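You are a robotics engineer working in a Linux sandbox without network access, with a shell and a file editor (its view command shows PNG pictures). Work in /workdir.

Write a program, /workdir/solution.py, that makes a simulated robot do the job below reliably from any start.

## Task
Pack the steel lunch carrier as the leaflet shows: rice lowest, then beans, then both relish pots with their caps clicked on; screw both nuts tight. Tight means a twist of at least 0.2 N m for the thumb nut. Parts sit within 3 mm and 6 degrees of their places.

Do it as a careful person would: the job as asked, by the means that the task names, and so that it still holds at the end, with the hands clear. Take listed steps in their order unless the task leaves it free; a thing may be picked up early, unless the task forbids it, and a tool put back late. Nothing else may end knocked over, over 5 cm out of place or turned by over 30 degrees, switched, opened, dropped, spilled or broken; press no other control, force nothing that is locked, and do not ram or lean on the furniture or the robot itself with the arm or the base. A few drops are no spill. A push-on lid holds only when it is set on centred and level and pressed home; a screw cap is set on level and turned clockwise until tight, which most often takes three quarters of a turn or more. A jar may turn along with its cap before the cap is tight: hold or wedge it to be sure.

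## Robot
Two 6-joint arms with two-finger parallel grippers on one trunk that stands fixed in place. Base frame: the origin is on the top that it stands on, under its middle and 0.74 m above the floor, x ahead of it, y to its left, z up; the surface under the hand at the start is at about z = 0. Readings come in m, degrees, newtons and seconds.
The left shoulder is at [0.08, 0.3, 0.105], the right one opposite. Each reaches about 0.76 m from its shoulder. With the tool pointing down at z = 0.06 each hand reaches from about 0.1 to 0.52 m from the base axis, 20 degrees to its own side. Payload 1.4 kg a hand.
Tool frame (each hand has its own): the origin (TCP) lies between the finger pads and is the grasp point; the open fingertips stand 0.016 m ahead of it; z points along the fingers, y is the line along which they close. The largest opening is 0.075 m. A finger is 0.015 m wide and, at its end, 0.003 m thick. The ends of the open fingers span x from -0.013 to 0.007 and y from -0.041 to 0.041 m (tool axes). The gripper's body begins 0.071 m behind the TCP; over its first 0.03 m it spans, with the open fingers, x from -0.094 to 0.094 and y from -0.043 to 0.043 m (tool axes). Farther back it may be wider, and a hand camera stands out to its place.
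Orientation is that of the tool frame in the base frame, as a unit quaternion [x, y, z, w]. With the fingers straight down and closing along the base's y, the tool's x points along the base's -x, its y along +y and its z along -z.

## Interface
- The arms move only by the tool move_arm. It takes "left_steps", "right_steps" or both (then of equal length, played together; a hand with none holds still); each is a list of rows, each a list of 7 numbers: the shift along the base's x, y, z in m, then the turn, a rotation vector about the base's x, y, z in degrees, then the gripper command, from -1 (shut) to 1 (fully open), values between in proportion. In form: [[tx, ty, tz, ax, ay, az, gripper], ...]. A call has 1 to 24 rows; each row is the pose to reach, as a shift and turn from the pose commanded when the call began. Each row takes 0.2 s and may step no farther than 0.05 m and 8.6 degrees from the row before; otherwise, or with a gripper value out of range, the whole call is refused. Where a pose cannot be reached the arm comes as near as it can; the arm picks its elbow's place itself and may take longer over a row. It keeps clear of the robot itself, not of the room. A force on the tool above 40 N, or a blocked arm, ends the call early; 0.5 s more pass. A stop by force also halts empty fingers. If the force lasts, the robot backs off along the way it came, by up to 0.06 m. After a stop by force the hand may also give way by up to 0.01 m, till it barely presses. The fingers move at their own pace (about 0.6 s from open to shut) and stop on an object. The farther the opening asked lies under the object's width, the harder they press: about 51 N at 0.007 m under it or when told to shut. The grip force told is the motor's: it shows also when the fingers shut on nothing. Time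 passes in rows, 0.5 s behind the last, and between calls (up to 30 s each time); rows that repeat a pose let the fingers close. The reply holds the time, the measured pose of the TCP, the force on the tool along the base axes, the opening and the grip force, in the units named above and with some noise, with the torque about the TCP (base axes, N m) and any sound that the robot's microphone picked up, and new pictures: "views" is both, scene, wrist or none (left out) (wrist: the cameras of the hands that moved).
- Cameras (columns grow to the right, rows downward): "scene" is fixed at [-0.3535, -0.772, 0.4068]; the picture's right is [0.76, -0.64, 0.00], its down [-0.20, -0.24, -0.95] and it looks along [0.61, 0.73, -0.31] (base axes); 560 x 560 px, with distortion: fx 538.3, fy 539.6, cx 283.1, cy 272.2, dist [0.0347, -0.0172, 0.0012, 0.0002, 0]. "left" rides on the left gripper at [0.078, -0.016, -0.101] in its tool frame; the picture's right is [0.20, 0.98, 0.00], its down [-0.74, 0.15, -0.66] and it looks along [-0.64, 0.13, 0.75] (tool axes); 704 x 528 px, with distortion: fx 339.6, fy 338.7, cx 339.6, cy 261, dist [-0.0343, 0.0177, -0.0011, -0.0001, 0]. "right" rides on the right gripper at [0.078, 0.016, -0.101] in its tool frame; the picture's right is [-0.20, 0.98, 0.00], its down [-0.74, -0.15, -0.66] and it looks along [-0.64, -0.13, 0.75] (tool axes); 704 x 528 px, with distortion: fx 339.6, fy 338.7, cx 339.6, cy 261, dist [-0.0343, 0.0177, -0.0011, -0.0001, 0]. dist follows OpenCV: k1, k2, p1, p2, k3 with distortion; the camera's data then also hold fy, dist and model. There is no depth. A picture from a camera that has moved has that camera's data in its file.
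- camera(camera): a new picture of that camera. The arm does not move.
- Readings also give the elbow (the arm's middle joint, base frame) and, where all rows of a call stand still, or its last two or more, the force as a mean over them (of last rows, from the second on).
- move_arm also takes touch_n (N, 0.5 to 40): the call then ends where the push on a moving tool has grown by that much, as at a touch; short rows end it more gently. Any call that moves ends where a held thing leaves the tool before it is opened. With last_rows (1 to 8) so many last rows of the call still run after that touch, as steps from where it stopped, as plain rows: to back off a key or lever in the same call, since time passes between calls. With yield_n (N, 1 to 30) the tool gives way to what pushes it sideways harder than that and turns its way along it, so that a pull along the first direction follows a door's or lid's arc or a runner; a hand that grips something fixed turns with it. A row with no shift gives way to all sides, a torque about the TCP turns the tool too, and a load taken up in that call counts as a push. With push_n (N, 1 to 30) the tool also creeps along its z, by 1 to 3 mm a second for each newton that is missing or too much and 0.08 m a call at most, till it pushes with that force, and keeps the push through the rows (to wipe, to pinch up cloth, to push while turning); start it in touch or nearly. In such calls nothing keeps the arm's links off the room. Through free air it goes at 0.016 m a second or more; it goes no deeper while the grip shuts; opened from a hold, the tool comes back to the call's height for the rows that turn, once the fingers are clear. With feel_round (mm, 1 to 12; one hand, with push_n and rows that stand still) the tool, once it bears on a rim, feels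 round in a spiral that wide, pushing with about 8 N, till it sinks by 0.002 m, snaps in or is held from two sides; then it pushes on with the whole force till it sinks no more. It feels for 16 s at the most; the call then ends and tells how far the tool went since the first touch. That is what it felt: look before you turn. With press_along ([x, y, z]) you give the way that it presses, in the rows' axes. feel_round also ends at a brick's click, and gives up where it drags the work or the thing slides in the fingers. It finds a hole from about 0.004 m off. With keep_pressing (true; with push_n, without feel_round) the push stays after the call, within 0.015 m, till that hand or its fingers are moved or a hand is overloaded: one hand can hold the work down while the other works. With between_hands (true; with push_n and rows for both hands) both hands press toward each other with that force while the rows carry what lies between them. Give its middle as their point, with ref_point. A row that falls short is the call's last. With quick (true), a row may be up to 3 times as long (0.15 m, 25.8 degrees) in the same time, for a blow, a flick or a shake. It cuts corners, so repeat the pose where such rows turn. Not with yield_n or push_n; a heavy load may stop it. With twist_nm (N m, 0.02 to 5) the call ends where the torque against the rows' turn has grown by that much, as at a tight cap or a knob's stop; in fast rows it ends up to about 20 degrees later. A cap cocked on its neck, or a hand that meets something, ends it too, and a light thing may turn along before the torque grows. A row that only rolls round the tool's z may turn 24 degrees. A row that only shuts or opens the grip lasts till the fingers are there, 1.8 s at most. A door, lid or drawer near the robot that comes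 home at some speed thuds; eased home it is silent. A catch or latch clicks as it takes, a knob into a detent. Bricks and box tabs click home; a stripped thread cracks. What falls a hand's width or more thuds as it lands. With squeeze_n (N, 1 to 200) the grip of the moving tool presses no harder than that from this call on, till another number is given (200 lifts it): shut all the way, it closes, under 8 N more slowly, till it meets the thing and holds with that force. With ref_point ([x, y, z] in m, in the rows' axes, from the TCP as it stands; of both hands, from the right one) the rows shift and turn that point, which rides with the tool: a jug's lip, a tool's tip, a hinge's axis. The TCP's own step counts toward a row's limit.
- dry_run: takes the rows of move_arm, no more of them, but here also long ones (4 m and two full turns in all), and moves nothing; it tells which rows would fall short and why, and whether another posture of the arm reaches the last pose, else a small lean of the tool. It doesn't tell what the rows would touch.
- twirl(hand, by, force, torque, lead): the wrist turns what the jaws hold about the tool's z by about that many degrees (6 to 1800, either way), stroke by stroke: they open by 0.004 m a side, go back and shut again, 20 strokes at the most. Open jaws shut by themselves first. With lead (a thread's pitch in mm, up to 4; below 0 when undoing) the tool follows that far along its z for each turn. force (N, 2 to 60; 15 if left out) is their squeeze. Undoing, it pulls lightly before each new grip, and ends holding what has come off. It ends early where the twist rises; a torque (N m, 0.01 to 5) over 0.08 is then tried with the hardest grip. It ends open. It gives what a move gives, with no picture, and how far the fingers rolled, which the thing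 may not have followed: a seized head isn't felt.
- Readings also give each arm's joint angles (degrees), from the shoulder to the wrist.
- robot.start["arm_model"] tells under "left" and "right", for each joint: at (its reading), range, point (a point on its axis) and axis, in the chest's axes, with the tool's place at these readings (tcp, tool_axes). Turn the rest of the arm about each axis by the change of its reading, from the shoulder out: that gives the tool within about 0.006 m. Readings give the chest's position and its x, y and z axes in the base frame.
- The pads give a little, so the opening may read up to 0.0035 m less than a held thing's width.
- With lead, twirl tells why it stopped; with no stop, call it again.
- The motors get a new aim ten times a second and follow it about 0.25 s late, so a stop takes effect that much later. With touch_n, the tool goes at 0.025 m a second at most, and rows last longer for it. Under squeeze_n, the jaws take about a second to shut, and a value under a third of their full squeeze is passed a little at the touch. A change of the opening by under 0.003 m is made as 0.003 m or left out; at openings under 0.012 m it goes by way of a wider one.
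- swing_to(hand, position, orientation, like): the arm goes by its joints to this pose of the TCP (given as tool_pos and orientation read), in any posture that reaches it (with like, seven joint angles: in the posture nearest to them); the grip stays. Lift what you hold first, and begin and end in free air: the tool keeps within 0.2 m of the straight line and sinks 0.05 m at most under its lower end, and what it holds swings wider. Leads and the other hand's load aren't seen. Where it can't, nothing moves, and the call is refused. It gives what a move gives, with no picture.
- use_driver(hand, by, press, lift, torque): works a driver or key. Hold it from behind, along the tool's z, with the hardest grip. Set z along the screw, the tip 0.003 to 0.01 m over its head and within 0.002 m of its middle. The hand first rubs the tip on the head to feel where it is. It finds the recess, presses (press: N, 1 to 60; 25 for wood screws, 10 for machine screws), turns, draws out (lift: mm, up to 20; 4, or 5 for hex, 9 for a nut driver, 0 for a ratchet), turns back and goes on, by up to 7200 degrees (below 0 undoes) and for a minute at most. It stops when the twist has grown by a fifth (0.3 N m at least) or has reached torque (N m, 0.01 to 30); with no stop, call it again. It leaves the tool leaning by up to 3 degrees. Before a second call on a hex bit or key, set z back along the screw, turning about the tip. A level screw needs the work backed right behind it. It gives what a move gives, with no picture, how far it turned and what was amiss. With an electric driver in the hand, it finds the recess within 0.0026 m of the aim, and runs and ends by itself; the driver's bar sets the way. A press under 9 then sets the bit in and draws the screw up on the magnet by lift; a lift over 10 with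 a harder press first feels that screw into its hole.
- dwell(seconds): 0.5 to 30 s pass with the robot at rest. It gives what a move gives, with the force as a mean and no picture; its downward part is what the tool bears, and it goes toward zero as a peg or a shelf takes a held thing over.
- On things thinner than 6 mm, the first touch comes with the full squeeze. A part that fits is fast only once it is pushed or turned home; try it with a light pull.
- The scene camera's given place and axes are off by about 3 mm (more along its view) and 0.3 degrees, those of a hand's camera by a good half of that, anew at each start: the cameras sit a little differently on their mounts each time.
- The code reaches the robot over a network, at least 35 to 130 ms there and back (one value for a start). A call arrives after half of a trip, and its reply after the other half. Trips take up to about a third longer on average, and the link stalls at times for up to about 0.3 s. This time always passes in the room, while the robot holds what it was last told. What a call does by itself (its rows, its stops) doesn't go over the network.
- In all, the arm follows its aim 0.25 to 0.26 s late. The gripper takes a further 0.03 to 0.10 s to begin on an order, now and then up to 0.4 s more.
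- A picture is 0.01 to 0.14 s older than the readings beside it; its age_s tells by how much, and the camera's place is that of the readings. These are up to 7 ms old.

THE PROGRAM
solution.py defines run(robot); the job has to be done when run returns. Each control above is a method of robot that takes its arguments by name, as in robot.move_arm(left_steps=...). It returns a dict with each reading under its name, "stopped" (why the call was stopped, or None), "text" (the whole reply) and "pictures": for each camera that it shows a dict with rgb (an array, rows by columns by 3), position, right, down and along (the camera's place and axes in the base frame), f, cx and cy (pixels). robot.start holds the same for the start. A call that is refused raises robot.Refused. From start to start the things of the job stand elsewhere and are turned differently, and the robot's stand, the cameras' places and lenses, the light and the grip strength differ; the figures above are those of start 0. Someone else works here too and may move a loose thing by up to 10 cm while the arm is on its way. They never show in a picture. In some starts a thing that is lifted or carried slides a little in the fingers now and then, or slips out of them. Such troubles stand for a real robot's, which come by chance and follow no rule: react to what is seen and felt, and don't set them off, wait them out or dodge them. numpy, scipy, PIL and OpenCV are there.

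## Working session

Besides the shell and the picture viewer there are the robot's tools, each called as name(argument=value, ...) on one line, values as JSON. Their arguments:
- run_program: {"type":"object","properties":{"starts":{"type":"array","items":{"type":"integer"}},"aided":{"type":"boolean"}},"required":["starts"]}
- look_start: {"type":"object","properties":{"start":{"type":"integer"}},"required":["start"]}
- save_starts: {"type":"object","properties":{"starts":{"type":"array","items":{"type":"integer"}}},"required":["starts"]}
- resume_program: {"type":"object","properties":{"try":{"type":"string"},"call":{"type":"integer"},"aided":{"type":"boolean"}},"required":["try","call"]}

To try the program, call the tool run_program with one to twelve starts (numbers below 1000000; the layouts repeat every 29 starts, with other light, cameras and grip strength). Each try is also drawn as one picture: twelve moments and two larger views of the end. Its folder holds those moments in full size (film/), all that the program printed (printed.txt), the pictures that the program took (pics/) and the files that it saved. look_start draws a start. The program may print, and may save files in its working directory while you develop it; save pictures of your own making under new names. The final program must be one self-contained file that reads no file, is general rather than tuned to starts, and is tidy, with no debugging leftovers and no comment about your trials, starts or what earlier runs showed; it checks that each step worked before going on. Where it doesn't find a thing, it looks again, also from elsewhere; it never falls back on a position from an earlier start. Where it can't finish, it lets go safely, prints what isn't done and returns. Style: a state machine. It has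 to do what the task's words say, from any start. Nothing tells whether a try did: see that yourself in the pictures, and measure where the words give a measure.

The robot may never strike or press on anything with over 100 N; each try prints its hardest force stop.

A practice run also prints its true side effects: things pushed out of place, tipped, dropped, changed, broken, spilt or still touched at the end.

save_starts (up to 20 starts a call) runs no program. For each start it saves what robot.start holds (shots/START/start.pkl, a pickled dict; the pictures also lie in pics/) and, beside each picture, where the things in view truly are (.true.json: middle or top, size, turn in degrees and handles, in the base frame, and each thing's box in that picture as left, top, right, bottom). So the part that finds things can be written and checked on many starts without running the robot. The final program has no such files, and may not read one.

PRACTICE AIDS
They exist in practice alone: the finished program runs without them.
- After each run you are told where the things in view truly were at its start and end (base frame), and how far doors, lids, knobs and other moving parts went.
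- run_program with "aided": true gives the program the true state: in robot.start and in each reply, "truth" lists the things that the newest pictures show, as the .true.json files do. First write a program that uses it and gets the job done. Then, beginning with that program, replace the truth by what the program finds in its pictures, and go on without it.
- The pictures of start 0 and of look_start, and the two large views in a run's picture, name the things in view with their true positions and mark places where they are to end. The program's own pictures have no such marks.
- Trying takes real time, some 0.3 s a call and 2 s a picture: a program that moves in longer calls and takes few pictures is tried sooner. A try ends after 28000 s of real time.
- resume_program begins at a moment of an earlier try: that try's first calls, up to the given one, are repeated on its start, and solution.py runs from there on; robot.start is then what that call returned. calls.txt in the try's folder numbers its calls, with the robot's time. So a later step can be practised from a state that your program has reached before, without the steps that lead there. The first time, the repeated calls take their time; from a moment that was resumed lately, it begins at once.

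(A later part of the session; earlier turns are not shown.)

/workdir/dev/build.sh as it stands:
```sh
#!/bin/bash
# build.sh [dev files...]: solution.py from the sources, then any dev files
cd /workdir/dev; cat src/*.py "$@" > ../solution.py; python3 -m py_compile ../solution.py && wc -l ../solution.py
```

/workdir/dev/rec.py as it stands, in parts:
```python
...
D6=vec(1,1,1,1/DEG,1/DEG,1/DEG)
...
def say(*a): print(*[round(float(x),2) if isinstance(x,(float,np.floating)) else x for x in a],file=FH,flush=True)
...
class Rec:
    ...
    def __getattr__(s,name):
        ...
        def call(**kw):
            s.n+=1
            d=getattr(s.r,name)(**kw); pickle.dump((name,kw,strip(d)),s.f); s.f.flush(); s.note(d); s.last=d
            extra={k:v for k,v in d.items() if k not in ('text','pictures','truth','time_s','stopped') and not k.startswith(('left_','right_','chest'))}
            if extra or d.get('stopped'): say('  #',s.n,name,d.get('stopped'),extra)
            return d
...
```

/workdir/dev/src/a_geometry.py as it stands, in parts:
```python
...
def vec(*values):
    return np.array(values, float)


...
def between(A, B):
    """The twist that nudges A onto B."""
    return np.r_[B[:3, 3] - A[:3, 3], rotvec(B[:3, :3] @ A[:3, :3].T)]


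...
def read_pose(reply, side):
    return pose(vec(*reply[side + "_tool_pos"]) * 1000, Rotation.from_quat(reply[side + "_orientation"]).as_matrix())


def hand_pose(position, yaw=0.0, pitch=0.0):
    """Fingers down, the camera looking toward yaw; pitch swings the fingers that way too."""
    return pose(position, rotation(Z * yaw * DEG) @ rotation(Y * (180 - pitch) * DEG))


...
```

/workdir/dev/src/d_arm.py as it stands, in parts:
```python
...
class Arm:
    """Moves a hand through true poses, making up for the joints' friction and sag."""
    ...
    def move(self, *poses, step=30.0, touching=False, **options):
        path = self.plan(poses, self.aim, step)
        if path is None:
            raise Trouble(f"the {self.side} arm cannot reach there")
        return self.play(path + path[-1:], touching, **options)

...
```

```bash
cd /workdir/runs; grep -h drag 008*/log.txt; grep -h '#' 008*/log.txt; grep -v drag 008_start3/log.txt | cut -c1-170; grep -h fine 008_start7/log.txt
```

```text
left drag [0.12 0.24 0.08 0.36 0.15 0.05] [0.2  0.22 0.12 0.23 0.18 0.19] sag [-0.1  -0.05 -0.07 -0.   -0.2  -0.05]
left drag [0.13 0.25 0.43 0.04 0.12 0.2 ] [0.18 0.29 0.17 0.21 0.15 0.25] sag [ 0.02  0.02  0.01 -0.    0.04  0.16]
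right drag [0.27 0.02 0.37 0.18 0.15 0.37] [0.19 0.11 0.19 0.27 0.14 0.29] sag [ 0.19 -0.16  0.09 -0.09 -0.11  0.17]
left drag [0.27 0.24 0.   0.3  0.19 0.18] [0.06 0.2  0.11 0.23 0.14 0.07] sag [ 0.46  0.14  0.01 -0.19  0.06  0.48]
left drag [-0.    0.27 -0.11  0.36  0.05  0.08] [0.18 0.23 0.17 0.17 0.23 0.25] sag [-0.35 -0.09 -0.25  0.22 -0.09 -0.16]
right drag [0.2  0.41 0.12 0.33 0.16 0.15] [0.11 0.25 0.13 0.42 0.21 0.13] sag [ 0.29  0.14  0.04 -0.26  0.07  0.15]
left drag [0.19 0.29 0.14 0.26 0.21 0.13] [0.1  0.14 0.23 0.14 0.2  0.03] sag [ 0.17 -0.08 -0.    0.01  0.17  0.21]
left drag [0.09 0.43 0.21 0.18 0.14 0.12] [ 0.04  0.37  0.36  0.11  0.03 -0.08] sag [ 0.11  0.07 -0.17  0.13  0.05  0.05]
right drag [0.27 0.33 0.12 0.33 0.23 0.26] [0.38 0.21 0.21 0.23 0.34 0.42] sag [-0.11 -0.03  0.11 -0.03 -0.04 -0.17]
left drag [0.14 0.24 0.12 0.28 0.28 0.2 ] [0.23 0.   0.24 0.32 0.26 0.35] sag [ 0.01 -0.15 -0.09  0.09  0.13  0.01]
left drag [0.31 0.14 0.12 0.16 0.25 0.3 ] [ 0.18  0.31 -0.01  0.23  0.29  0.15] sag [ 0.03 -0.24  0.17 -0.   -0.17  0.14]
right drag [0.12 0.17 0.27 0.17 0.22 0.17] [0.12 0.23 0.22 0.16 0.22 0.11] sag [ 0.03 -0.11  0.16 -0.05 -0.04  0.02]
left drag [0.19 0.21 0.14 0.27 0.21 0.21] [0.34 0.17 0.11 0.22 0.36 0.28] sag [-0.15 -0.02  0.04 -0.1  -0.13 -0.06]
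left drag [ 0.12  0.24  0.31 -0.04  0.15  0.13] [-0.05  0.36  0.17  0.25  0.04 -0.01] sag [-0.14 -0.01 -0.23  0.09 -0.07  0.09]
right drag [0.18 0.17 0.11 0.28 0.24 0.18] [0.15 0.18 0.2  0.17 0.24 0.15] sag [ 0.04  0.2  -0.32  0.16  0.14  0.03]
  # 1 move_arm None {"right joints allow a turn about the tool's z of": [120.0, -120.0]}
  # 2 move_arm None {"left joints allow a turn about the tool's z of": [120.0, -130.0]}
  # 4 camera None {'taken': ''}
  # 5 move_arm None {"left joints allow a turn about the tool's z of": [110.0, -140.0]}
  # 7 camera None {'taken': ''}
  # 8 move_arm None {"left joints allow a turn about the tool's z of": [130.0, -120.0]}
  # 10 camera None {'taken': ''}
  # 11 move_arm None {"left joints allow a turn about the tool's z of": [180.0, -70.0]}
  # 13 camera None {'taken': ''}
  # 14 move_arm None {"left joints allow a turn about the tool's z of": [50.0, -200.0]}
  # 16 camera None {'taken': ''}
  # 17 move_arm None {"left joints allow a turn about the tool's z of": [50.0, -200.0]}
  # 18 move_arm None {"left joints allow a turn about the tool's z of": [50.0, -200.0]}
  # 19 move_arm None {"left joints allow a turn about the tool's z of": [50.0, -200.0]}
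  # 20 move_arm None {"left joints allow a turn about the tool's z of": [50.0, -200.0]}
  # 21 move_arm None {"left joints allow a turn about the tool's z of": [90.0, -160.0]}
  # 23 camera None {'taken': ''}
  # 24 move_arm None {"left joints allow a turn about the tool's z of": [130.0, -110.0]}
  # 26 camera None {'taken': ''}
  # 27 move_arm None {"left joints allow a turn about the tool's z of": [90.0, -150.0]}
  # 29 camera None {'taken': ''}
  # 30 move_arm None {"left joints allow a turn about the tool's z of": [90.0, -150.0]}
  # 31 move_arm None {"left joints allow a turn about the tool's z of": [90.0, -150.0]}
  # 32 move_arm None {"left joints allow a turn about the tool's z of": [90.0, -150.0]}
  # 33 move_arm None {"left joints allow a turn about the tool's z of": [90.0, -150.0]}
  # 34 move_arm None {"left joints allow a turn about the tool's z of": [90.0, -150.0]}
  # 35 move_arm None {"left joints allow a turn about the tool's z of": [90.0, -150.0]}
  # 36 move_arm None {"left joints allow a turn about the tool's z of": [90.0, -150.0]}
  # 37 move_arm None {"left joints allow a turn about the tool's z of": [90.0, -150.0]}
  # 38 move_arm None {"left joints allow a turn about the tool's z of": [90.0, -150.0]}
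  # 39 move_arm None {"left joints allow a turn about the tool's z of": [90.0, -150.0]}
  # 40 move_arm None {"left joints allow a turn about the tool's z of": [90.0, -150.0]}
  # 41 move_arm None {"left joints allow a turn about the tool's z of": [90.0, -150.0]}
  # 42 move_arm None {"left joints allow a turn about the tool's z of": [90.0, -150.0]}
  # 43 move_arm None {"left joints allow a turn about the tool's z of": [90.0, -150.0]}
  # 44 move_arm None {"left joints allow a turn about the tool's z of": [90.0, -150.0]}
  # 45 move_arm None {"left joints allow a turn about the tool's z of": [90.0, -150.0]}
  # 46 move_arm None {"left joints allow a turn about the tool's z of": [110.0, -140.0]}
  # 47 move_arm None {"right joints allow a turn about the tool's z of": [120.0, -140.0]}
  # 49 camera None {'taken': ''}
  # 50 move_arm None {"right joints allow a turn about the tool's z of": [120.0, -130.0]}
  # 52 camera None {'taken': ''}
  # 53 move_arm None {"right joints allow a turn about the tool's z of": [140.0, -110.0]}
  # 55 camera None {'taken': ''}
  # 56 move_arm None {"right joints allow a turn about the tool's z of": [60.0, -200.0]}
  # 58 camera None {'taken': ''}
  # 59 move_arm None {"right joints allow a turn about the tool's z of": [170.0, -90.0]}
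  # 61 camera None {'taken': ''}
  # 62 move_arm None {"right joints allow a turn about the tool's z of": [170.0, -90.0]}
  # 63 move_arm None {"right joints allow a turn about the tool's z of": [170.0, -90.0]}
  # 64 move_arm None {"right joints allow a turn about the tool's z of": [170.0, -90.0]}
  # 65 move_arm None {"right joints allow a turn about the tool's z of": [170.0, -90.0]}
  # 66 move_arm None {"right joints allow a turn about the tool's z of": [110.0, -40.0]}
  # 68 camera None {'taken': ''}
  # 69 move_arm None {"right joints allow a turn about the tool's z of": [80.0, -170.0]}
  # 71 camera None {'taken': ''}
  # 1 move_arm None {"right joints allow a turn about the tool's z of": [120.0, -120.0]}
  # 2 move_arm None {"left joints allow a turn about the tool's z of": [120.0, -130.0]}
  # 4 camera None {'taken': ''}
  # 5 move_arm None {"left joints allow a turn about the tool's z of": [110.0, -140.0]}
  # 7 camera None {'taken': ''}
  # 8 move_arm None {"left joints allow a turn about the tool's z of": [130.0, -120.0]}
  # 10 camera None {'taken': ''}
  # 11 move_arm None {"left joints allow a turn about the tool's z of": [180.0, -70.0]}
  # 13 camera None {'taken': ''}
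  # 14 move_arm None {"left joints allow a turn about the tool's z of": [50.0, -200.0]}
  # 16 camera None {'taken': ''}
  # 17 move_arm None {"left joints allow a turn about the tool's z of": [50.0, -200.0]}
  # 18 move_arm None {"left joints allow a turn about the tool's z of": [40.0, -200.0]}
  # 19 move_arm None {"left joints allow a turn about the tool's z of": [50.0, -200.0]}
  # 20 move_arm None {"left joints allow a turn about the tool's z of": [40.0, -200.0]}
  # 21 move_arm None {"left joints allow a turn about the tool's z of": [90.0, -160.0]}
  # 23 camera None {'taken': ''}
  # 24 move_arm None {"left joints allow a turn about the tool's z of": [130.0, -110.0]}
  # 26 camera None {'taken': ''}
  # 27 move_arm None {"left joints allow a turn about the tool's z of": [90.0, -150.0]}
  # 29 camera None {'taken': ''}
  # 30 move_arm None {"left joints allow a turn about the tool's z of": [90.0, -150.0]}
  # 31 move_arm None {"left joints allow a turn about the tool's z of": [90.0, -160.0]}
  # 32 move_arm None {"left joints allow a turn about the tool's z of": [90.0, -150.0]}
  # 33 move_arm None {"left joints allow a turn about the tool's z of": [90.0, -160.0]}
  # 34 move_arm None {"left joints allow a turn about the tool's z of": [90.0, -150.0]}
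  # 35 move_arm None {"left joints allow a turn about the tool's z of": [90.0, -160.0]}
  # 36 move_arm None {"left joints allow a turn about the tool's z of": [90.0, -150.0]}
  # 37 move_arm None {"left joints allow a turn about the tool's z of": [90.0, -150.0]}
  # 38 move_arm None {"left joints allow a turn about the tool's z of": [90.0, -160.0]}
  # 39 move_arm None {"left joints allow a turn about the tool's z of": [90.0, -150.0]}
  # 40 move_arm None {"left joints allow a turn about the tool's z of": [90.0, -160.0]}
  # 41 move_arm None {"left joints allow a turn about the tool's z of": [90.0, -160.0]}
  # 42 move_arm None {"left joints allow a turn about the tool's z of": [90.0, -150.0]}
  # 43 move_arm None {"left joints allow a turn about the tool's z of": [90.0, -160.0]}
  # 44 move_arm None {"left joints allow a turn about the tool's z of": [90.0, -150.0]}
  # 45 move_arm None {"left joints allow a turn about the tool's z of": [80.0, -160.0]}
  # 46 move_arm None {"left joints allow a turn about the tool's z of": [110.0, -140.0]}
  # 47 move_arm None {"right joints allow a turn about the tool's z of": [120.0, -140.0]}
  # 49 camera None {'taken': ''}
  # 50 move_arm None {"right joints allow a turn about the tool's z of": [130.0, -130.0]}
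  # 52 camera None {'taken': ''}
  # 53 move_arm None {"right joints allow a turn about the tool's z of": [140.0, -110.0]}
  # 55 camera None {'taken': ''}
  # 56 move_arm None {"right joints allow a turn about the tool's z of": [60.0, -200.0]}
  # 58 camera None {'taken': ''}
  # 59 move_arm None {"right joints allow a turn about the tool's z of": [170.0, -90.0]}
  # 61 camera None {'taken': ''}
  # 62 move_arm None {"right joints allow a turn about the tool's z of": [170.0, -90.0]}
  # 63 move_arm None {"right joints allow a turn about the tool's z of": [170.0, -90.0]}
  # 64 move_arm None {"right joints allow a turn about the tool's z of": [170.0, -90.0]}
  # 65 move_arm None {"right joints allow a turn about the tool's z of": [170.0, -90.0]}
  # 66 move_arm None {"right joints allow a turn about the tool's z of": [120.0, -40.0]}
  # 68 camera None {'taken': ''}
  # 69 move_arm None {"right joints allow a turn about the tool's z of": [80.0, -170.0]}
  # 71 camera None {'taken': ''}
  # 1 move_arm None {"right joints allow a turn about the tool's z of": [120.0, -120.0]}
  # 2 move_arm None {"left joints allow a turn about the tool's z of": [120.0, -130.0]}
  # 4 camera None {'taken': ''}
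  # 5 move_arm None {"left joints allow a turn about the tool's z of": [110.0, -140.0]}
  # 7 camera None {'taken': ''}
  # 8 move_arm None {"left joints allow a turn about the tool's z of": [130.0, -120.0]}
  # 10 camera None {'taken': ''}
  # 11 move_arm None {"left joints allow a turn about the tool's z of": [180.0, -60.0]}
  # 13 camera None {'taken': ''}
  # 14 move_arm None {"left joints allow a turn about the tool's z of": [50.0, -200.0]}
  # 16 camera None {'taken': ''}
  # 17 move_arm None {"left joints allow a turn about the tool's z of": [50.0, -200.0]}
  # 18 move_arm None {"left joints allow a turn about the tool's z of": [40.0, -200.0]}
  # 19 move_arm None {"left joints allow a turn about the tool's z of": [50.0, -200.0]}
  # 20 move_arm None {"left joints allow a turn about the tool's z of": [40.0, -200.0]}
  # 21 move_arm None {"left joints allow a turn about the tool's z of": [90.0, -160.0]}
  # 23 camera None {'taken': ''}
  # 24 move_arm None {"left joints allow a turn about the tool's z of": [130.0, -110.0]}
  # 26 camera None {'taken': ''}
  # 27 move_arm None {"left joints allow a turn about the tool's z of": [90.0, -150.0]}
  # 29 camera None {'taken': ''}
  # 30 move_arm None {"left joints allow a turn about the tool's z of": [90.0, -150.0]}
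  # 31 move_arm None {"left joints allow a turn about the tool's z of": [90.0, -150.0]}
  # 32 move_arm None {"left joints allow a turn about the tool's z of": [90.0, -150.0]}
  # 33 move_arm None {"left joints allow a turn about the tool's z of": [90.0, -150.0]}
  # 34 move_arm None {"left joints allow a turn about the tool's z of": [90.0, -160.0]}
  # 35 move_arm None {"left joints allow a turn about the tool's z of": [90.0, -160.0]}
  # 36 move_arm None {"left joints allow a turn about the tool's z of": [90.0, -160.0]}
  # 37 move_arm None {"left joints allow a turn about the tool's z of": [90.0, -150.0]}
  # 38 move_arm None {"left joints allow a turn about the tool's z of": [90.0, -160.0]}
  # 39 move_arm None {"left joints allow a turn about the tool's z of": [90.0, -150.0]}
  # 40 move_arm None {"left joints allow a turn about the tool's z of": [90.0, -150.0]}
  # 41 move_arm None {"left joints allow a turn about the tool's z of": [90.0, -160.0]}
  # 42 move_arm None {"left joints allow a turn about the tool's z of": [90.0, -160.0]}
  # 43 move_arm None {"left joints allow a turn about the tool's z of": [80.0, -160.0]}
  # 44 move_arm None {"left joints allow a turn about the tool's z of": [90.0, -150.0]}
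  # 45 move_arm None {"left joints allow a turn about the tool's z of": [90.0, -150.0]}
  # 46 move_arm None {"left joints allow a turn about the tool's z of": [110.0, -140.0]}
  # 47 move_arm None {"right joints allow a turn about the tool's z of": [120.0, -140.0]}
  # 49 camera None {'taken': ''}
  # 50 move_arm None {"right joints allow a turn about the tool's z of": [130.0, -130.0]}
  # 52 camera None {'taken': ''}
  # 53 move_arm None {"right joints allow a turn about the tool's z of": [140.0, -110.0]}
  # 55 camera None {'taken': ''}
  # 56 move_arm None {"right joints allow a turn about the tool's z of": [60.0, -200.0]}
  # 58 camera None {'taken': ''}
  # 59 move_arm None {"right joints allow a turn about the tool's z of": [170.0, -90.0]}
  # 61 camera None {'taken': ''}
  # 62 move_arm None {"right joints allow a turn about the tool's z of": [170.0, -90.0]}
  # 63 move_arm None {"right joints allow a turn about the tool's z of": [170.0, -90.0]}
  # 64 move_arm None {"right joints allow a turn about the tool's z of": [160.0, -90.0]}
  # 65 move_arm None {"right joints allow a turn about the tool's z of": [170.0, -90.0]}
  # 66 move_arm None {"right joints allow a turn about the tool's z of": [120.0, -40.0]}
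  # 68 camera None {'taken': ''}
  # 69 move_arm None {"right joints allow a turn about the tool's z of": [80.0, -170.0]}
  # 71 camera None {'taken': ''}
  # 1 move_arm None {"right joints allow a turn about the tool's z of": [120.0, -120.0]}
  # 2 move_arm None {"left joints allow a turn about the tool's z of": [120.0, -130.0]}
  # 4 camera None {'taken': ''}
  # 5 move_arm None {"left joints allow a turn about the tool's z of": [110.0, -140.0]}
  # 7 camera None {'taken': ''}
  # 8 move_arm None {"left joints allow a turn about the tool's z of": [130.0, -120.0]}
  # 10 camera None {'taken': ''}
  # 11 move_arm None {"left joints allow a turn about the tool's z of": [180.0, -70.0]}
  # 13 camera None {'taken': ''}
  # 14 move_arm None {"left joints allow a turn about the tool's z of": [50.0, -200.0]}
  # 16 camera None {'taken': ''}
  # 17 move_arm None {"left joints allow a turn about the tool's z of": [50.0, -200.0]}
  # 18 move_arm None {"left joints allow a turn about the tool's z of": [50.0, -200.0]}
  # 19 move_arm None {"left joints allow a turn about the tool's z of": [50.0, -200.0]}
  # 20 move_arm None {"left joints allow a turn about the tool's z of": [50.0, -200.0]}
  # 21 move_arm None {"left joints allow a turn about the tool's z of": [90.0, -160.0]}
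  # 23 camera None {'taken': ''}
  # 24 move_arm None {"left joints allow a turn about the tool's z of": [130.0, -110.0]}
  # 26 camera None {'taken': ''}
  # 27 move_arm None {"left joints allow a turn about the tool's z of": [90.0, -150.0]}
  # 29 camera None {'taken': ''}
  # 30 move_arm None {"left joints allow a turn about the tool's z of": [90.0, -150.0]}
  # 31 move_arm None {"left joints allow a turn about the tool's z of": [90.0, -150.0]}
  # 32 move_arm None {"left joints allow a turn about the tool's z of": [90.0, -150.0]}
  # 33 move_arm None {"left joints allow a turn about the tool's z of": [90.0, -150.0]}
  # 34 move_arm None {"left joints allow a turn about the tool's z of": [90.0, -150.0]}
  # 35 move_arm None {"left joints allow a turn about the tool's z of": [90.0, -160.0]}
  # 36 move_arm None {"left joints allow a turn about the tool's z of": [90.0, -150.0]}
  # 37 move_arm None {"left joints allow a turn about the tool's z of": [90.0, -150.0]}
  # 38 move_arm None {"left joints allow a turn about the tool's z of": [90.0, -150.0]}
  # 39 move_arm None {"left joints allow a turn about the tool's z of": [90.0, -150.0]}
  # 40 move_arm None {"left joints allow a turn about the tool's z of": [90.0, -150.0]}
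  # 41 move_arm None {"left joints allow a turn about the tool's z of": [90.0, -150.0]}
  # 42 move_arm None {"left joints allow a turn about the tool's z of": [80.0, -160.0]}
  # 43 move_arm None {"left joints allow a turn about the tool's z of": [80.0, -160.0]}
  # 44 move_arm None {"left joints allow a turn about the tool's z of": [80.0, -160.0]}
  # 45 move_arm None {"left joints allow a turn about the tool's z of": [80.0, -160.0]}
  # 46 move_arm None {"left joints allow a turn about the tool's z of": [110.0, -140.0]}
  # 47 move_arm None {"right joints allow a turn about the tool's z of": [120.0, -140.0]}
  # 49 camera None {'taken': ''}
  # 50 move_arm None {"right joints allow a turn about the tool's z of": [130.0, -130.0]}
  # 52 camera None {'taken': ''}
  # 53 move_arm None {"right joints allow a turn about the tool's z of": [140.0, -110.0]}
  # 55 camera None {'taken': ''}
  # 56 move_arm None {"right joints allow a turn about the tool's z of": [60.0, -200.0]}
  # 58 camera None {'taken': ''}
  # 59 move_arm None {"right joints allow a turn about the tool's z of": [170.0, -90.0]}
  # 61 camera None {'taken': ''}
  # 62 move_arm None {"right joints allow a turn about the tool's z of": [160.0, -90.0]}
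  # 63 move_arm None {"right joints allow a turn about the tool's z of": [170.0, -90.0]}
  # 64 move_arm None {"right joints allow a turn about the tool's z of": [160.0, -90.0]}
  # 65 move_arm None {"right joints allow a turn about the tool's z of": [170.0, -90.0]}
  # 66 move_arm None {"right joints allow a turn about the tool's z of": [110.0, -40.0]}
  # 68 camera None {'taken': ''}
  # 69 move_arm None {"right joints allow a turn about the tool's z of": [80.0, -170.0]}
  # 71 camera None {'taken': ''}
  # 1 move_arm None {"right joints allow a turn about the tool's z of": [120.0, -120.0]}
  # 2 move_arm None {"left joints allow a turn about the tool's z of": [120.0, -130.0]}
  # 4 camera None {'taken': ''}
  # 5 move_arm None {"left joints allow a turn about the tool's z of": [110.0, -140.0]}
  # 7 camera None {'taken': ''}
  # 8 move_arm None {"left joints allow a turn about the tool's z of": [130.0, -120.0]}
  # 10 camera None {'taken': ''}
  # 11 move_arm None {"left joints allow a turn about the tool's z of": [180.0, -60.0]}
  # 13 camera None {'taken': ''}
  # 14 move_arm None {"left joints allow a turn about the tool's z of": [50.0, -200.0]}
  # 16 camera None {'taken': ''}
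  # 17 move_arm None {"left joints allow a turn about the tool's z of": [50.0, -200.0]}
  # 18 move_arm None {"left joints allow a turn about the tool's z of": [50.0, -200.0]}
  # 19 move_arm None {"left joints allow a turn about the tool's z of": [50.0, -200.0]}
  # 20 move_arm None {"left joints allow a turn about the tool's z of": [50.0, -200.0]}
  # 21 move_arm None {"left joints allow a turn about the tool's z of": [90.0, -160.0]}
  # 23 camera None {'taken': ''}
  # 24 move_arm None {"left joints allow a turn about the tool's z of": [130.0, -110.0]}
  # 26 camera None {'taken': ''}
  # 27 move_arm None {"left joints allow a turn about the tool's z of": [90.0, -150.0]}
  # 29 camera None {'taken': ''}
  # 30 move_arm None {"left joints allow a turn about the tool's z of": [90.0, -150.0]}
  # 31 move_arm None {"left joints allow a turn about the tool's z of": [90.0, -150.0]}
  # 32 move_arm None {"left joints allow a turn about the tool's z of": [90.0, -150.0]}
  # 33 move_arm None {"left joints allow a turn about the tool's z of": [90.0, -150.0]}
  # 34 move_arm None {"left joints allow a turn about the tool's z of": [90.0, -150.0]}
  # 35 move_arm None {"left joints allow a turn about the tool's z of": [90.0, -150.0]}
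  # 36 move_arm None {"left joints allow a turn about the tool's z of": [90.0, -150.0]}
  # 37 move_arm None {"left joints allow a turn about the tool's z of": [90.0, -150.0]}
  # 38 move_arm None {"left joints allow a turn about the tool's z of": [90.0, -160.0]}
  # 39 move_arm None {"left joints allow a turn about the tool's z of": [90.0, -160.0]}
  # 40 move_arm None {"left joints allow a turn about the tool's z of": [90.0, -150.0]}
  # 41 move_arm None {"left joints allow a turn about the tool's z of": [90.0, -150.0]}
  # 42 move_arm None {"left joints allow a turn about the tool's z of": [80.0, -160.0]}
  # 43 move_arm None {"left joints allow a turn about the tool's z of": [90.0, -160.0]}
  # 44 move_arm None {"left joints allow a turn about the tool's z of": [80.0, -160.0]}
  # 45 move_arm None {"left joints allow a turn about the tool's z of": [90.0, -160.0]}
  # 46 move_arm None {"left joints allow a turn about the tool's z of": [110.0, -140.0]}
  # 47 move_arm None {"right joints allow a turn about the tool's z of": [120.0, -140.0]}
  # 49 camera None {'taken': ''}
  # 50 move_arm None {"right joints allow a turn about the tool's z of": [130.0, -130.0]}
  # 52 camera None {'taken': ''}
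  # 53 move_arm None {"right joints allow a turn about the tool's z of": [140.0, -110.0]}
  # 55 camera None {'taken': ''}
  # 56 move_arm None {"right joints allow a turn about the tool's z of": [60.0, -200.0]}
  # 58 camera None {'taken': ''}
  # 59 move_arm None {"right joints allow a turn about the tool's z of": [170.0, -90.0]}
  # 61 camera None {'taken': ''}
  # 62 move_arm None {"right joints allow a turn about the tool's z of": [170.0, -90.0]}
  # 63 move_arm None {"right joints allow a turn about the tool's z of": [170.0, -90.0]}
  # 64 move_arm None {"right joints allow a turn about the tool's z of": [170.0, -90.0]}
  # 65 move_arm None {"right joints allow a turn about the tool's z of": [170.0, -90.0]}
  # 66 move_arm None {"right joints allow a turn about the tool's z of": [120.0, -40.0]}
  # 68 camera None {'taken': ''}
  # 69 move_arm None {"right joints allow a turn about the tool's z of": [80.0, -170.0]}
  # 71 camera None {'taken': ''}
  # 1 move_arm None {"right joints allow a turn about the tool's z of": [120.0, -120.0]}
  # 2 move_arm None {"left joints allow a turn about the tool's z of": [120.0, -130.0]}
left (210, 314, 130) [ 0.6  -0.4   0.7  -0.11  0.11  0.34] [ -4.18 -16.81 117.53  79.4   89.89  -3.84] [ 0.04 -0.25  0.32 -0.18  0.11 -0.31]
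  # 4 camera None {'taken': ''}
  # 5 move_arm None {"left joints allow a turn about the tool's z of": [110.0, -140.0]}
left (230, 230, 100) [-0.5   0.5  -1.3  -0.03 -0.11 -0.28] [ 24.82  -9.86 119.5   70.25  90.01 -10.47] [ 0.04 -0.02 -0.16  0.17  0.09 -0.03]
  # 7 camera None {'taken': ''}
  # 8 move_arm None {"left joints allow a turn about the tool's z of": [130.0, -120.0]}
left (230, 400, 100) [-0.3   0.1  -1.    0.33  0.06 -0.04] [-30.89 -11.36 119.98  66.27  90.66   4.02] [-0.14  0.13 -0.49  0.47 -0.23 -0.14]
  # 10 camera None {'taken': ''}
  # 11 move_arm None {"left joints allow a turn about the tool's z of": [180.0, -70.0]}
left (300, 330, 110) [-0.7  -0.6   1.6  -0.08 -0.13 -0.34] [-20.26   4.1  105.79  76.56  82.3   48.95] [-0.2   0.35 -0.37  0.19 -0.15  0.16]
  # 13 camera None {'taken': ''}
  # 14 move_arm None {"left joints allow a turn about the tool's z of": [50.0, -200.0]}
left (300, 290, 110) [ 0.9  -0.5   0.3  -0.09  0.34  0.17] [  2.31  -8.13 114.2   68.42  76.06 -66.81] [-0.24 -0.15  0.13 -0.1  -0.07 -0.07]
  # 16 camera None {'taken': ''}
  # 17 move_arm None {"left joints allow a turn about the tool's z of": [50.0, -200.0]}
  # 18 move_arm None {"left joints allow a turn about the tool's z of": [50.0, -200.0]}
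  # 19 move_arm None {"left joints allow a turn about the tool's z of": [50.0, -200.0]}
  # 20 move_arm None {"left joints allow a turn about the tool's z of": [50.0, -200.0]}
  # 21 move_arm None {"left joints allow a turn about the tool's z of": [90.0, -160.0]}
left (250, 110, 150) [-0.5  -0.3  -1.6  -0.26  0.22 -0.02] [ 49.68   7.41  91.29  81.24  89.66 -30.35] [ 0.07  0.1  -0.44  0.4   0.34  0.09]
  # 23 camera None {'taken': ''}
(340, 60, 190) the left arm cannot reach there
  # 24 move_arm None {"left joints allow a turn about the tool's z of": [130.0, -110.0]}
left (200, 40, 200) [ 1.2   1.3   0.2   0.03  0.2  -0.17] [61.31  3.23 83.15 78.83 91.43  5.97] [ 0.49  0.1  -0.38  0.23  0.65  0.62]
  # 26 camera None {'taken': ''}
  # 27 move_arm None {"left joints allow a turn about the tool's z of": [90.0, -150.0]}
left (240, -10, 200) [-0.4   0.1  -0.2   0.5  -0.56  0.46] [ 57.71   9.57  77.33  71.67  77.81 -29.65] [ 0.03  0.11 -0.39  0.23 -0.38  0.02]
  # 29 camera None {'taken': ''}
  # 30 move_arm None {"left joints allow a turn about the tool's z of": [90.0, -150.0]}
  # 31 move_arm None {"left joints allow a turn about the tool's z of": [90.0, -150.0]}
  # 32 move_arm None {"left joints allow a turn about the tool's z of": [90.0, -150.0]}
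  # 33 move_arm None {"left joints allow a turn about the tool's z of": [90.0, -150.0]}
  # 34 move_arm None {"left joints allow a turn about the tool's z of": [90.0, -150.0]}
fine 0 [-0.11 -0.83 -1.81  0.1  -0.06  0.1 ]
  # 35 move_arm None {"left joints allow a turn about the tool's z of": [90.0, -160.0]}
fine 0 [0.49 1.27 0.59 0.08 0.12 0.14]
  # 36 move_arm None {"left joints allow a turn about the tool's z of": [90.0, -150.0]}
fine 0 [-0.41 -0.93  1.09 -0.16 -0.19 -0.12]
  # 37 move_arm None {"left joints allow a turn about the tool's z of": [90.0, -150.0]}
fine 0 [-0.31  1.07 -1.81  0.25  0.41 -0.01]
  # 38 move_arm None {"left joints allow a turn about the tool's z of": [90.0, -150.0]}
fine 1 [ 0.04 -0.74  0.34  0.   -0.04 -0.16]
  # 39 move_arm None {"left joints allow a turn about the tool's z of": [90.0, -150.0]}
fine 1 [ 0.95  0.26  0.54 -0.16 -0.16  0.03]
  # 40 move_arm None {"left joints allow a turn about the tool's z of": [90.0, -150.0]}
fine 1 [-0.55 -0.64  0.44 -0.16  0.   -0.  ]
  # 41 move_arm None {"left joints allow a turn about the tool's z of": [90.0, -150.0]}
fine 1 [ 0.14  0.96 -0.06  0.18  0.18  0.04]
  # 42 move_arm None {"left joints allow a turn about the tool's z of": [80.0, -160.0]}
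fine 2 [-0.26 -0.66 -1.49  0.08 -0.08  0.02]
  # 43 move_arm None {"left joints allow a turn about the tool's z of": [80.0, -160.0]}
fine 2 [ 0.34  0.94  1.51  0.02 -0.17 -0.04]
  # 44 move_arm None {"left joints allow a turn about the tool's z of": [80.0, -160.0]}
fine 2 [-0.56 -0.87 -0.29 -0.08 -0.12 -0.14]
  # 45 move_arm None {"left joints allow a turn about the tool's z of": [80.0, -160.0]}
fine 2 [0.14 0.64 0.11 0.16 0.19 0.12]
  # 46 move_arm None {"left joints allow a turn about the tool's z of": [110.0, -140.0]}
  # 47 move_arm None {"right joints allow a turn about the tool's z of": [120.0, -140.0]}
right (270, -310, 190) [ 0.4  -0.6   0.8  -0.24 -0.08  0.37] [ -2.64 -15.42 101.88  78.55  92.04   6.69] [ 0.24 -0.17 -0.25 -0.09  0.15  0.5 ]
  # 49 camera None {'taken': ''}
  # 50 move_arm None {"right joints allow a turn about the tool's z of": [130.0, -130.0]}
right (200, -290, 130) [ 1.4  -2.    2.3  -0.11 -0.46 -0.34] [  2.55 -19.45 118.84  80.16  90.14   2.89] [ 0.84 -0.08  0.29 -0.28  0.02  0.76]
  # 52 camera None {'taken': ''}
  # 53 move_arm None {"right joints allow a turn about the tool's z of": [140.0, -110.0]}
right (210, -370, 90) [-1.9   1.1  -2.2   0.11 -0.01  0.02] [-21.86 -14.   125.25  68.79  89.9  -11.88] [ 0.84  0.33 -0.52  0.09  0.13  0.77]
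  # 55 camera None {'taken': ''}
  # 56 move_arm None {"right joints allow a turn about the tool's z of": [60.0, -200.0]}
right (220, -300, 110) [ 2.9   2.3   1.4   0.26 -0.33  0.32] [ -3.67 -24.66 125.76  72.96  98.01  55.63] [ 0.26 -0.04 -0.01  0.22  0.38  0.48]
  # 58 camera None {'taken': ''}
  # 59 move_arm None {"right joints allow a turn about the tool's z of": [170.0, -90.0]}
right (220, -270, 130) [-0.4  -0.6  -0.6  -0.51  0.01 -0.46] [ 18.93 -16.03 117.33  78.89  90.48 -30.62] [ 0.07 -0.12 -0.16  0.27 -0.1  -0.17]
  # 61 camera None {'taken': ''}
  # 62 move_arm None {"right joints allow a turn about the tool's z of": [160.0, -90.0]}
  # 63 move_arm None {"right joints allow a turn about the tool's z of": [170.0, -90.0]}
  # 64 move_arm None {"right joints allow a turn about the tool's z of": [160.0, -90.0]}
  # 65 move_arm None {"right joints allow a turn about the tool's z of": [170.0, -90.0]}
  # 66 move_arm None {"right joints allow a turn about the tool's z of": [110.0, -40.0]}
right (220, -220, 190) [ 1.9   0.2  -0.4   0.12 -0.11 -0.46] [ 29.32 -17.43 103.25  86.35  83.52 -39.79] [ 0.3  -0.21  0.04  0.34  0.03 -0.16]
  # 68 camera None {'taken': ''}
(310, -170, 200) the right arm cannot reach there
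  # 69 move_arm None {"right joints allow a turn about the tool's z of": [80.0, -170.0]}
right (170, -110, 200) [-2.4  -0.    0.1  -0.09  0.36  0.76] [ 60.38 -12.14  97.04  82.94  98.2   33.76] [-0.03 -0.19  0.07  0.09  0.38  0.2 ]
  # 71 camera None {'taken': ''}
fine 0 [-1.    0.86 -3.43  0.33  0.49 -0.03]
fine 0 [-0.2  -0.74  1.57 -0.08 -0.43 -0.06]
fine 0 [ 0.3  -0.44  1.27 -0.25  0.06 -0.1 ]
fine 0 [-0.2  -1.14  0.87 -0.02 -0.34 -0.  ]
fine 1 [ 0.08  1.39  0.1  -0.08  0.31  0.26]
fine 1 [ 1.08 -1.41 -0.5   0.   -0.04 -0.16]
fine 1 [-1.02  1.09 -1.2   0.26  0.06 -0.09]
fine 1 [ 0.28 -0.01  1.7  -0.16 -0.12  0.19]
fine 2 [-0.02  0.21 -0.62  0.   -0.04 -0.16]
fine 2 [ 0.18  0.31 -0.32  0.09 -0.02  0.26]
fine 2 [ 0.28  0.21 -0.12  0.08 -0.12 -0.14]
fine 2 [-0.12 -0.69  0.98 -0.25  0.02 -0.26]
```

```bash
cd /workdir/dev; sed -i "s/if k not in ('text','pictures','truth','time_s','stopped') and/if k not in ('text','pictures','truth','time_s','stopped','taken') and 'joints allow' not in k and/" rec.py
cat > x2.py <<'E'
def run(robot):
    r=Rec(robot); L=Arm(r,'left')
    L.move(hand_pose((250,200,150),-60,10)); L.move(hand_pose((230,90,190),-90,25))
    P0=read_pose(r.last,'left'); acc=np.zeros(3)
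    def mv(rows,**kw):
        nonlocal acc
        d=r.move_arm(left_steps=[[*[float(x)/1000 for x in p],0,0,0,1] for p in rows],**kw); acc=acc+rows[-1]
        e=between(P0,read_pose(d,'left'))*D6; e[:3]-=acc; return e
    def rep(name,rows,n=10,**kw):
        E=np.array([mv([vec(*p)*s for p in rows],**kw) for i in range(n) for s in (1,-1)])
        say(name,'mean+',E[0::2].mean(0),'mean-',E[1::2].mean(0),'sd',(E[0::2].std(0)+E[1::2].std(0))/2); say('   x',E[:,0]); say('   y',E[:,1]); say('   z',E[:,2])
    rep('zero1',[(0,0,0)]); rep('zero6',[(0,0,0)]*6,6)
    rep('x5 1row',[(5,0,0)]); rep('x5 4row',[(5,0,0)]*4,6); rep('z6 1row',[(0,0,-6)]); rep('z6 ramp',[(0,0,-k) for k in range(1,7)],6)
    rep('z6 touch',[(0,0,-6)],6,touch_n=20)
    rep('diag',[(5,5,-5)],10)
    print(r.last['text'])
E
./build.sh rec.py x2.py
```

```text
605 ../solution.py
```

run_program(starts=[3], aided=true)

```text
start 3: the program ran to its end; ended at 138 s after 130 calls; force stops 0; side effects: none; picture: runs/009_start3/film.png
truly, at the start (base frame, m): lunch carrier frame middle [0.196, -0.071, 0.084], turned -105.0 degrees; rice tin middle [0.205, 0.314, 0.031], turned 0.0 degrees; dished tin lid middle [0.363, 0.444, 0.015], turned 180.0 degrees; bean tin middle [0.205, 0.184, 0.031], turned 0.0 degrees; dished tin lid middle [0.363, 0.314, 0.015], turned 180.0 degrees; relish tin middle [0.205, 0.444, 0.031], turned 0.0 degrees; dished tin lid middle [0.363, 0.184, 0.015], turned 180.0 degrees; relish pot middle [0.163, -0.226, 0.02], turned 179.0 degrees; relish pot middle [0.162, -0.294, 0.02], turned 179.0 degrees; carrying bar middle [0.292, -0.273, 0.032], turned -91.0 degrees; red lunch spoon middle [0.321, -0.363, 0.078], turned -91.0 degrees; blue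 lunch fork middle [0.321, -0.413, 0.077], turned -91.0 degrees; relish pot cap middle [0.231, -0.227, 0.013], turned 179.0 degrees; thumb nut middle [0.161, -0.401, 0.016], turned 179.0 degrees; relish pot cap middle [0.23, -0.295, 0.013], turned 179.0 degrees; thumb nut middle [0.229, -0.402, 0.016], turned 179.0 degrees
truly, at the end (base frame, m): lunch carrier frame middle [0.196, -0.071, 0.084], turned -105.0 degrees; rice tin middle [0.205, 0.314, 0.031], turned 0.0 degrees; dished tin lid middle [0.363, 0.444, 0.015], turned 180.0 degrees; bean tin middle [0.205, 0.184, 0.031], turned 0.0 degrees; dished tin lid middle [0.363, 0.314, 0.015], turned 180.0 degrees; relish tin middle [0.205, 0.444, 0.031], turned 0.0 degrees; dished tin lid middle [0.363, 0.184, 0.015], turned 180.0 degrees; relish pot middle [0.163, -0.226, 0.02], turned 179.0 degrees; relish pot middle [0.162, -0.294, 0.02], turned 179.0 degrees; carrying bar middle [0.292, -0.273, 0.032], turned -91.0 degrees; red lunch spoon middle [0.321, -0.363, 0.078], turned -91.0 degrees; blue lunch fork middle [0.321, -0.413, 0.077], turned -91.0 degrees; relish pot cap middle [0.231, -0.227, 0.013], turned 179.0 degrees; thumb nut middle [0.161, -0.401, 0.016], turned 179.0 degrees; relish pot cap middle [0.23, -0.295, 0.013], turned 179.0 degrees; thumb nut middle [0.229, -0.402, 0.016], turned 179.0 degrees
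time_s: 137.7
left_tool_pos: [0.2312, 0.0897, 0.1895]
left_orientation: [0.694, 0.686, -0.155, 0.154]
left_contact_force: [-0.7, 0.6, -1.6]
left_torque: [0.01, 0.02, -0.02]
left_width: 0.0749
left_finger_force: 0.1
left_joint angles: [46.3, -8.7, 0.0, 98.1, 71.9, 72.7, -41.5]
left_elbow: [0.046, 0.314, 0.3659]
right_tool_pos: [0.4002, -0.2969, 0.1172]
right_orientation: [0.004, 1.0, 0.002, -0.01]
right_contact_force: [-0.5, 0.0, -0.4]
right_torque: [0.0, 0.0, 0.0]
right_width: 0.0749
right_finger_force: 0.0
right_joint angles: [0.3, 26.5, 0.0, 73.8, 80.9, 89.8, 0.8]
right_elbow: [0.198, -0.299, 0.3409]
left joints allow a turn about the tool's z of: [70.0, -170.0]
chest position: [0.0001, -0.0001, 0.1048]
chest axes: [[1.0, 0.0, 0.0], [0.0, 1.0, 0.0], [0.0, 0.0, 1.0]]
```

```bash
cd /workdir/runs; sed 's/  */ /g' 009*/log.txt
```

```text
zero1 mean+ [-0.22 -0.37 -0.02 -0.01 -0.02 -0.11] mean- [-0.22 -0.38 -0. -0.02 -0.01 -0.13] sd [0.04 0.08 0.09 0.03 0.03 0.07]
 x [-0.3 -0.3 -0.3 -0.3 -0.2 -0.2 -0.2 -0.2 -0.2 -0.2 -0.2 -0.2 -0.2 -0.2 -0.2 -0.2 -0.2 -0.2 -0.2 -0.2]
 y [-0.2 -0.3 -0.3 -0.3 -0.3 -0.3 -0.3 -0.3 -0.4 -0.4 -0.4 -0.4 -0.4 -0.4 -0.4 -0.4 -0.5 -0.5 -0.5 -0.5]
 z [-0.2 -0.1 -0.1 -0.1 -0.1 -0.1 -0.1 0. 0. 0. 0. 0. 0. 0. 0.1 0.1 0.1 0.1 0.1 0.1]
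zero6 mean+ [-0.35 -0.53 0.17 -0.08 0.04 -0.18] mean- [-0.35 -0.55 0.2 -0.08 0.04 -0.18] sd [0.08 0.05 0.07 0. 0. 0. ]
 x [-0.2 -0.2 -0.4 -0.4 -0.4 -0.4 -0.4 -0.4 -0.4 -0.4 -0.3 -0.3]
 y [-0.5 -0.5 -0.5 -0.5 -0.5 -0.5 -0.5 -0.6 -0.6 -0.6 -0.6 -0.6]
 z [0.1 0.2 0.1 0.1 0.1 0.2 0.2 0.2 0.2 0.2 0.3 0.3]
x5 1row mean+ [-1.61 -1.14 -0. -0.16 0.01 -0.46] mean- [ 0.98 -1.94 0.25 -0.23 0.1 -0.5 ] sd [0.87 0.46 0.48 0.08 0.12 0.06]
 x [-0.3 2. -1.2 1.9 -0.3 2.3 -1.2 0.9 -1.7 0.9 -2.1 1.2 -1.5 0.8 -2.9 -0.5 -2.9 0.5 -2. -0.2]
 y [-1.8 -2.1 -1.9 -2.6 -1. -2.2 -1.6 -2.6 -1.2 -1.3 -0.9 -1.1 -0.7 -1.6 -0.9 -2.1 -0.8 -1.9 -0.6 -1.9]
 z [ 0.4 -0.1 0.2 1.1 0.6 0.9 0.9 0.4 0. -0.4 -0.9 0. -0.5 0.5 -0.1 0.2 -0.3 -0.1 -0.3 0. ]
x5 4row mean+ [-1.75 -1.4 0.22 -0.11 0.15 -0.41] mean- [ 0.53 -2.08 0.27 -0.13 0.29 -0.48] sd [0.52 0.37 0.4 0.07 0.04 0.04]
 x [-1.1 0.6 -2.4 0. -1.5 1.3 -1.3 0.9 -1.5 0.3 -2.7 0.1]
 y [-1.3 -2.3 -1.2 -2.2 -0.8 -1.4 -1.5 -2.3 -2. -1.8 -1.6 -2.5]
 z [ 0.5 0.4 0.8 0.8 -0.2 -0.3 0.2 -0.1 0.4 0.2 -0.4 0.6]
z6 1row mean+ [-1.04 -1.93 0.69 -0.19 0.32 -0.44] mean- [-1.03 -1.62 -0.88 -0.27 0.23 -0.42] sd [0.32 0.4 0.5 0.1 0.06 0.06]
 x [-0.5 -0.8 -1.3 -0.9 -0.4 -0.5 -1.3 -1.3 -1.4 -0.9 -0.9 -1. -0.8 -1.2 -1.5 -1.2 -1.3 -1.5 -1. -1. ]
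 y [-1.3 -2.1 -1.6 -1.4 -1.1 -1.2 -2.1 -1.3 -2.5 -1.9 -2.3 -2.3 -2.1 -1.5 -2.3 -1.6 -1.9 -1.7 -2.1 -1.2]
 z [ 0.5 -1.2 -0. -0.2 1. -1.6 0.3 -1.3 0.8 0.6 1.3 -0.3 1. -1.3 0.6 -1.3 0.8 -1.1 0.6 -1.1]
z6 ramp mean+ [-1.35 -1.95 0.92 -0.11 0.35 -0.42] mean- [-1.02 -2.17 -0.27 -0.32 0.17 -0.44] sd [0.35 0.36 0.36 0.08 0.07 0.07]
 x [-1.7 -0.9 -1.9 -0.8 -1.6 -0.8 -1.2 -1.1 -0.7 -0.9 -1. -1.6]
 y [-1.9 -1.6 -1.8 -2.9 -2.2 -1.9 -1.6 -2.6 -2.3 -1.7 -1.9 -2.3]
 z [ 1.5 -0.3 0.5 0. 0.7 -0.1 0.7 -0.1 1.1 0. 1. -1.1]
z6 touch mean+ [-1.6 -2.07 0.6 -0.15 0.32 -0.47] mean- [-1.58 -1.92 -0.27 -0.33 0.23 -0.51] sd [0.18 0.3 0.34 0.05 0.05 0.04]
 x [-1.6 -1.6 -1.6 -1.3 -1.3 -1.5 -1.7 -1.7 -1.7 -2. -1.7 -1.4]
 y [-2.4 -2. -1.8 -1.5 -1.4 -1.8 -2.4 -2.2 -2.4 -2. -2. -2. ]
 z [ 0.4 -0.4 0.1 -0.7 0.1 0. 1.1 -0.4 1. 0. 0.9 -0.1]
diag mean+ [-1.48 -1.94 1.43 -0.07 0.05 -0.39] mean- [-1.37 -1.5 -0.53 -0.29 0.24 -0.49] sd [0.43 0.34 0.65 0.05 0.08 0.05]
 x [-1.7 -1.4 -1.1 -0.8 -1.3 -0.7 -0.9 -1.2 -2. -1.3 -1.6 -1.5 -1.7 -1.8 -1.6 -1.9 -2.1 -2.1 -0.8 -1. ]
 y [-1.9 -1.4 -2. -1.5 -1.7 -1.6 -1.6 -1.6 -2.6 -2. -2. -1.2 -2.3 -2.1 -1.9 -1.2 -1.9 -1.6 -1.5 -0.8]
 z [ 1.3 -0.3 1.6 -1.1 1.5 0.3 2.8 0.4 2.3 0. 1. -0.4 0.9 -0.9 0.8 -0.7 1.6 -0.8 0.5 -1.8]
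```

```bash
cd /workdir/dev; cat > x2.py <<'E'
def run(robot):
    r=Rec(robot); L=Arm(r,'left')
    L.move(hand_pose((250,200,150),-60,10)); L.move(hand_pose((230,90,190),-90,25))
    P0=read_pose(r.last,'left'); acc=np.zeros(3)
    def mv(rows,**kw):
        nonlocal acc
        d=r.move_arm(left_steps=[[*[float(x)/1000 for x in p],0,0,0,1] for p in rows],**kw); acc=acc+rows[-1]
        e=between(P0,read_pose(d,'left'))*D6; e[:3]-=acc; return e
    u=vec(1,1,-1)
    def rep(s,m,n=12,**kw):
        mv([-acc/2,-acc]); mv([u*4])
        E=np.array([mv([u*s*k for k in range(1,m+1)],**kw) for i in range(n)])
        say(s,m,'sd',E.std(0),'dsd',np.diff(E,axis=0).std(0)[:3]); say('   x',E[:,0]); say('   z',E[:,2])
    for s,m in ((.03,1),(.1,1),(.3,1),(1,1),(3,1),(.01,24),(.03,24),(.1,12),(.3,6)): rep(s,m)
E
./build.sh rec.py x2.py
```

```text
603 ../solution.py
```

run_program(starts=[3], aided=true)

```text
start 3: the program ran to its end; ended at 255 s after 128 calls; force stops 0; side effects: none; picture: runs/010_start3/film.png
truly, at the start (base frame, m): lunch carrier frame middle [0.196, -0.071, 0.084], turned -105.0 degrees; rice tin middle [0.205, 0.314, 0.031], turned 0.0 degrees; dished tin lid middle [0.363, 0.444, 0.015], turned 180.0 degrees; bean tin middle [0.205, 0.184, 0.031], turned 0.0 degrees; dished tin lid middle [0.363, 0.314, 0.015], turned 180.0 degrees; relish tin middle [0.205, 0.444, 0.031], turned 0.0 degrees; dished tin lid middle [0.363, 0.184, 0.015], turned 180.0 degrees; relish pot middle [0.163, -0.226, 0.02], turned 179.0 degrees; relish pot middle [0.162, -0.294, 0.02], turned 179.0 degrees; carrying bar middle [0.292, -0.273, 0.032], turned -91.0 degrees; red lunch spoon middle [0.321, -0.363, 0.078], turned -91.0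 degrees; blue lunch fork middle [0.321, -0.413, 0.077], turned -91.0 degrees; relish pot cap middle [0.231, -0.227, 0.013], turned 179.0 degrees; thumb nut middle [0.161, -0.401, 0.016], turned 179.0 degrees; relish pot cap middle [0.23, -0.295, 0.013], turned 179.0 degrees; thumb nut middle [0.229, -0.402, 0.016], turned 179.0 degrees
truly, at the end (base frame, m): lunch carrier frame middle [0.196, -0.071, 0.084], turned -105.0 degrees; rice tin middle [0.205, 0.314, 0.031], turned 0.0 degrees; dished tin lid middle [0.363, 0.444, 0.015], turned 180.0 degrees; bean tin middle [0.205, 0.184, 0.031], turned 0.0 degrees; dished tin lid middle [0.363, 0.314, 0.015], turned 180.0 degrees; relish tin middle [0.205, 0.444, 0.031], turned 0.0 degrees; dished tin lid middle [0.363, 0.184, 0.015], turned 180.0 degrees; relish pot middle [0.163, -0.226, 0.02], turned 179.0 degrees; relish pot middle [0.162, -0.294, 0.02], turned 179.0 degrees; carrying bar middle [0.292, -0.273, 0.032], turned -91.0 degrees; red lunch spoon middle [0.321, -0.363, 0.078], turned -91.0 degrees; blue lunch fork middle [0.321, -0.413, 0.077], turned -91.0 degrees; relish pot cap middle [0.231, -0.227, 0.013], turned 179.0 degrees; thumb nut middle [0.161, -0.401, 0.016], turned 179.0 degrees; relish pot cap middle [0.23, -0.295, 0.013], turned 179.0 degrees; thumb nut middle [0.229, -0.402, 0.016], turned 179.0 degrees
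```

```bash
cd /workdir/runs; sed 's/  */ /g' 010*/log.txt
```

```text
0.03 1 sd [0.1 0.1 0.11 0.04 0.07 0.03] dsd [0. 0.04 0.04]
 x [-0.63 -0.66 -0.69 -0.72 -0.75 -0.78 -0.81 -0.84 -0.87 -0.9 -0.93 -0.96]
 z [1.03 1.06 1.09 1.22 1.25 1.28 1.31 1.34 1.37 1.3 1.33 1.36]
0.1 1 sd [0.3 0.42 0.28 0.07 0.08 0.03] dsd [0.27 0.36 0.29]
 x [-1. -1.3 -1.4 -1.5 -1.6 -1.7 -1.8 -1. -0.9 -1. -1.1 -1. ]
 z [1.8 2. 2.1 2.2 2.2 2.3 2.4 2.5 2.5 2.6 2.7 1.8]
0.3 1 sd [0.43 0.29 0.42 0.11 0.07 0.09] dsd [0.61 0.31 0.47]
 x [-1. -2. -0.8 -1.1 -1.4 -1. -0.4 -0.7 -1. -1.4 -0.6 -0.5]
 z [3.1 1.8 1.8 2.1 2.4 2.5 2.7 3. 2.9 2.4 2.7 2.9]
1 1 sd [0.33 0.22 0.63 0.08 0.09 0.05] dsd [0.47 0.32 0.69]
 x [-0.9 -0.8 -1. -1. -1.5 -0.9 -1.2 -0.6 -0.2 -1.2 -1.4 -1. ]
 z [2.1 2.3 2.5 1.5 0.8 2. 2.6 2.4 3.1 2.3 3.1 2.9]
3 1 sd [0.47 0.46 0.41 0.08 0.08 0.02] dsd [0.42 0.49 0.53]
 x [-0.6 -0.1 -0.7 -1.3 -1.5 -1.6 -0.9 -1.2 -1.6 -1.7 -1.3 -1.5]
 z [3.1 3.1 3.5 2.1 2.4 2.4 3.1 3.2 3. 3.3 3.3 2.8]
0.01 24 sd [0.3 0.33 0.38 0.07 0.04 0.08] dsd [0.16 0.27 0.39]
 x [-1.44 -1.38 -1.42 -1.66 -1.4 -1.64 -1.88 -1.92 -2.06 -2.1 -2.04 -2.28]
 z [2.84 3.18 2.42 2.56 1.8 2.04 2.18 2.32 1.86 2. 2.24 2.38]
0.03 24 sd [0.38 0.41 0.38 0.07 0.12 0.07] dsd [0.43 0.41 0.42]
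 x [-2.42 -1.74 -2.36 -1.38 -1.5 -1.22 -1.34 -1.56 -1.28 -1.6 -1.52 -1.34]
 z [2.42 2.74 2.56 2.28 2.2 2.72 3.24 3.36 2.68 2.5 3.32 3.04]
0.1 12 sd [0.53 0.39 0.41 0.08 0.13 0.06] dsd [0.44 0.55 0.61]
 x [-2.6 -1.9 -2.1 -2. -1. -1.1 -1.2 -1.6 -1.3 -1.2 -0.7 -1.2]
 z [3.7 3. 3. 2.9 2.9 3.3 2.3 3.1 2.5 3. 3.8 3. ]
0.3 6 sd [0.51 0.43 0.79 0.12 0.07 0.06] dsd [0.65 0.59 1.11]
 x [-2.9 -2.9 -1.2 -1.9 -1.3 -2. -1.7 -1.7 -2. -2.1 -2.3 -1.8]
 z [4.4 2.6 3.6 1.8 3.5 3.1 2.2 1.9 2.3 2.6 2.5 3.9]
```

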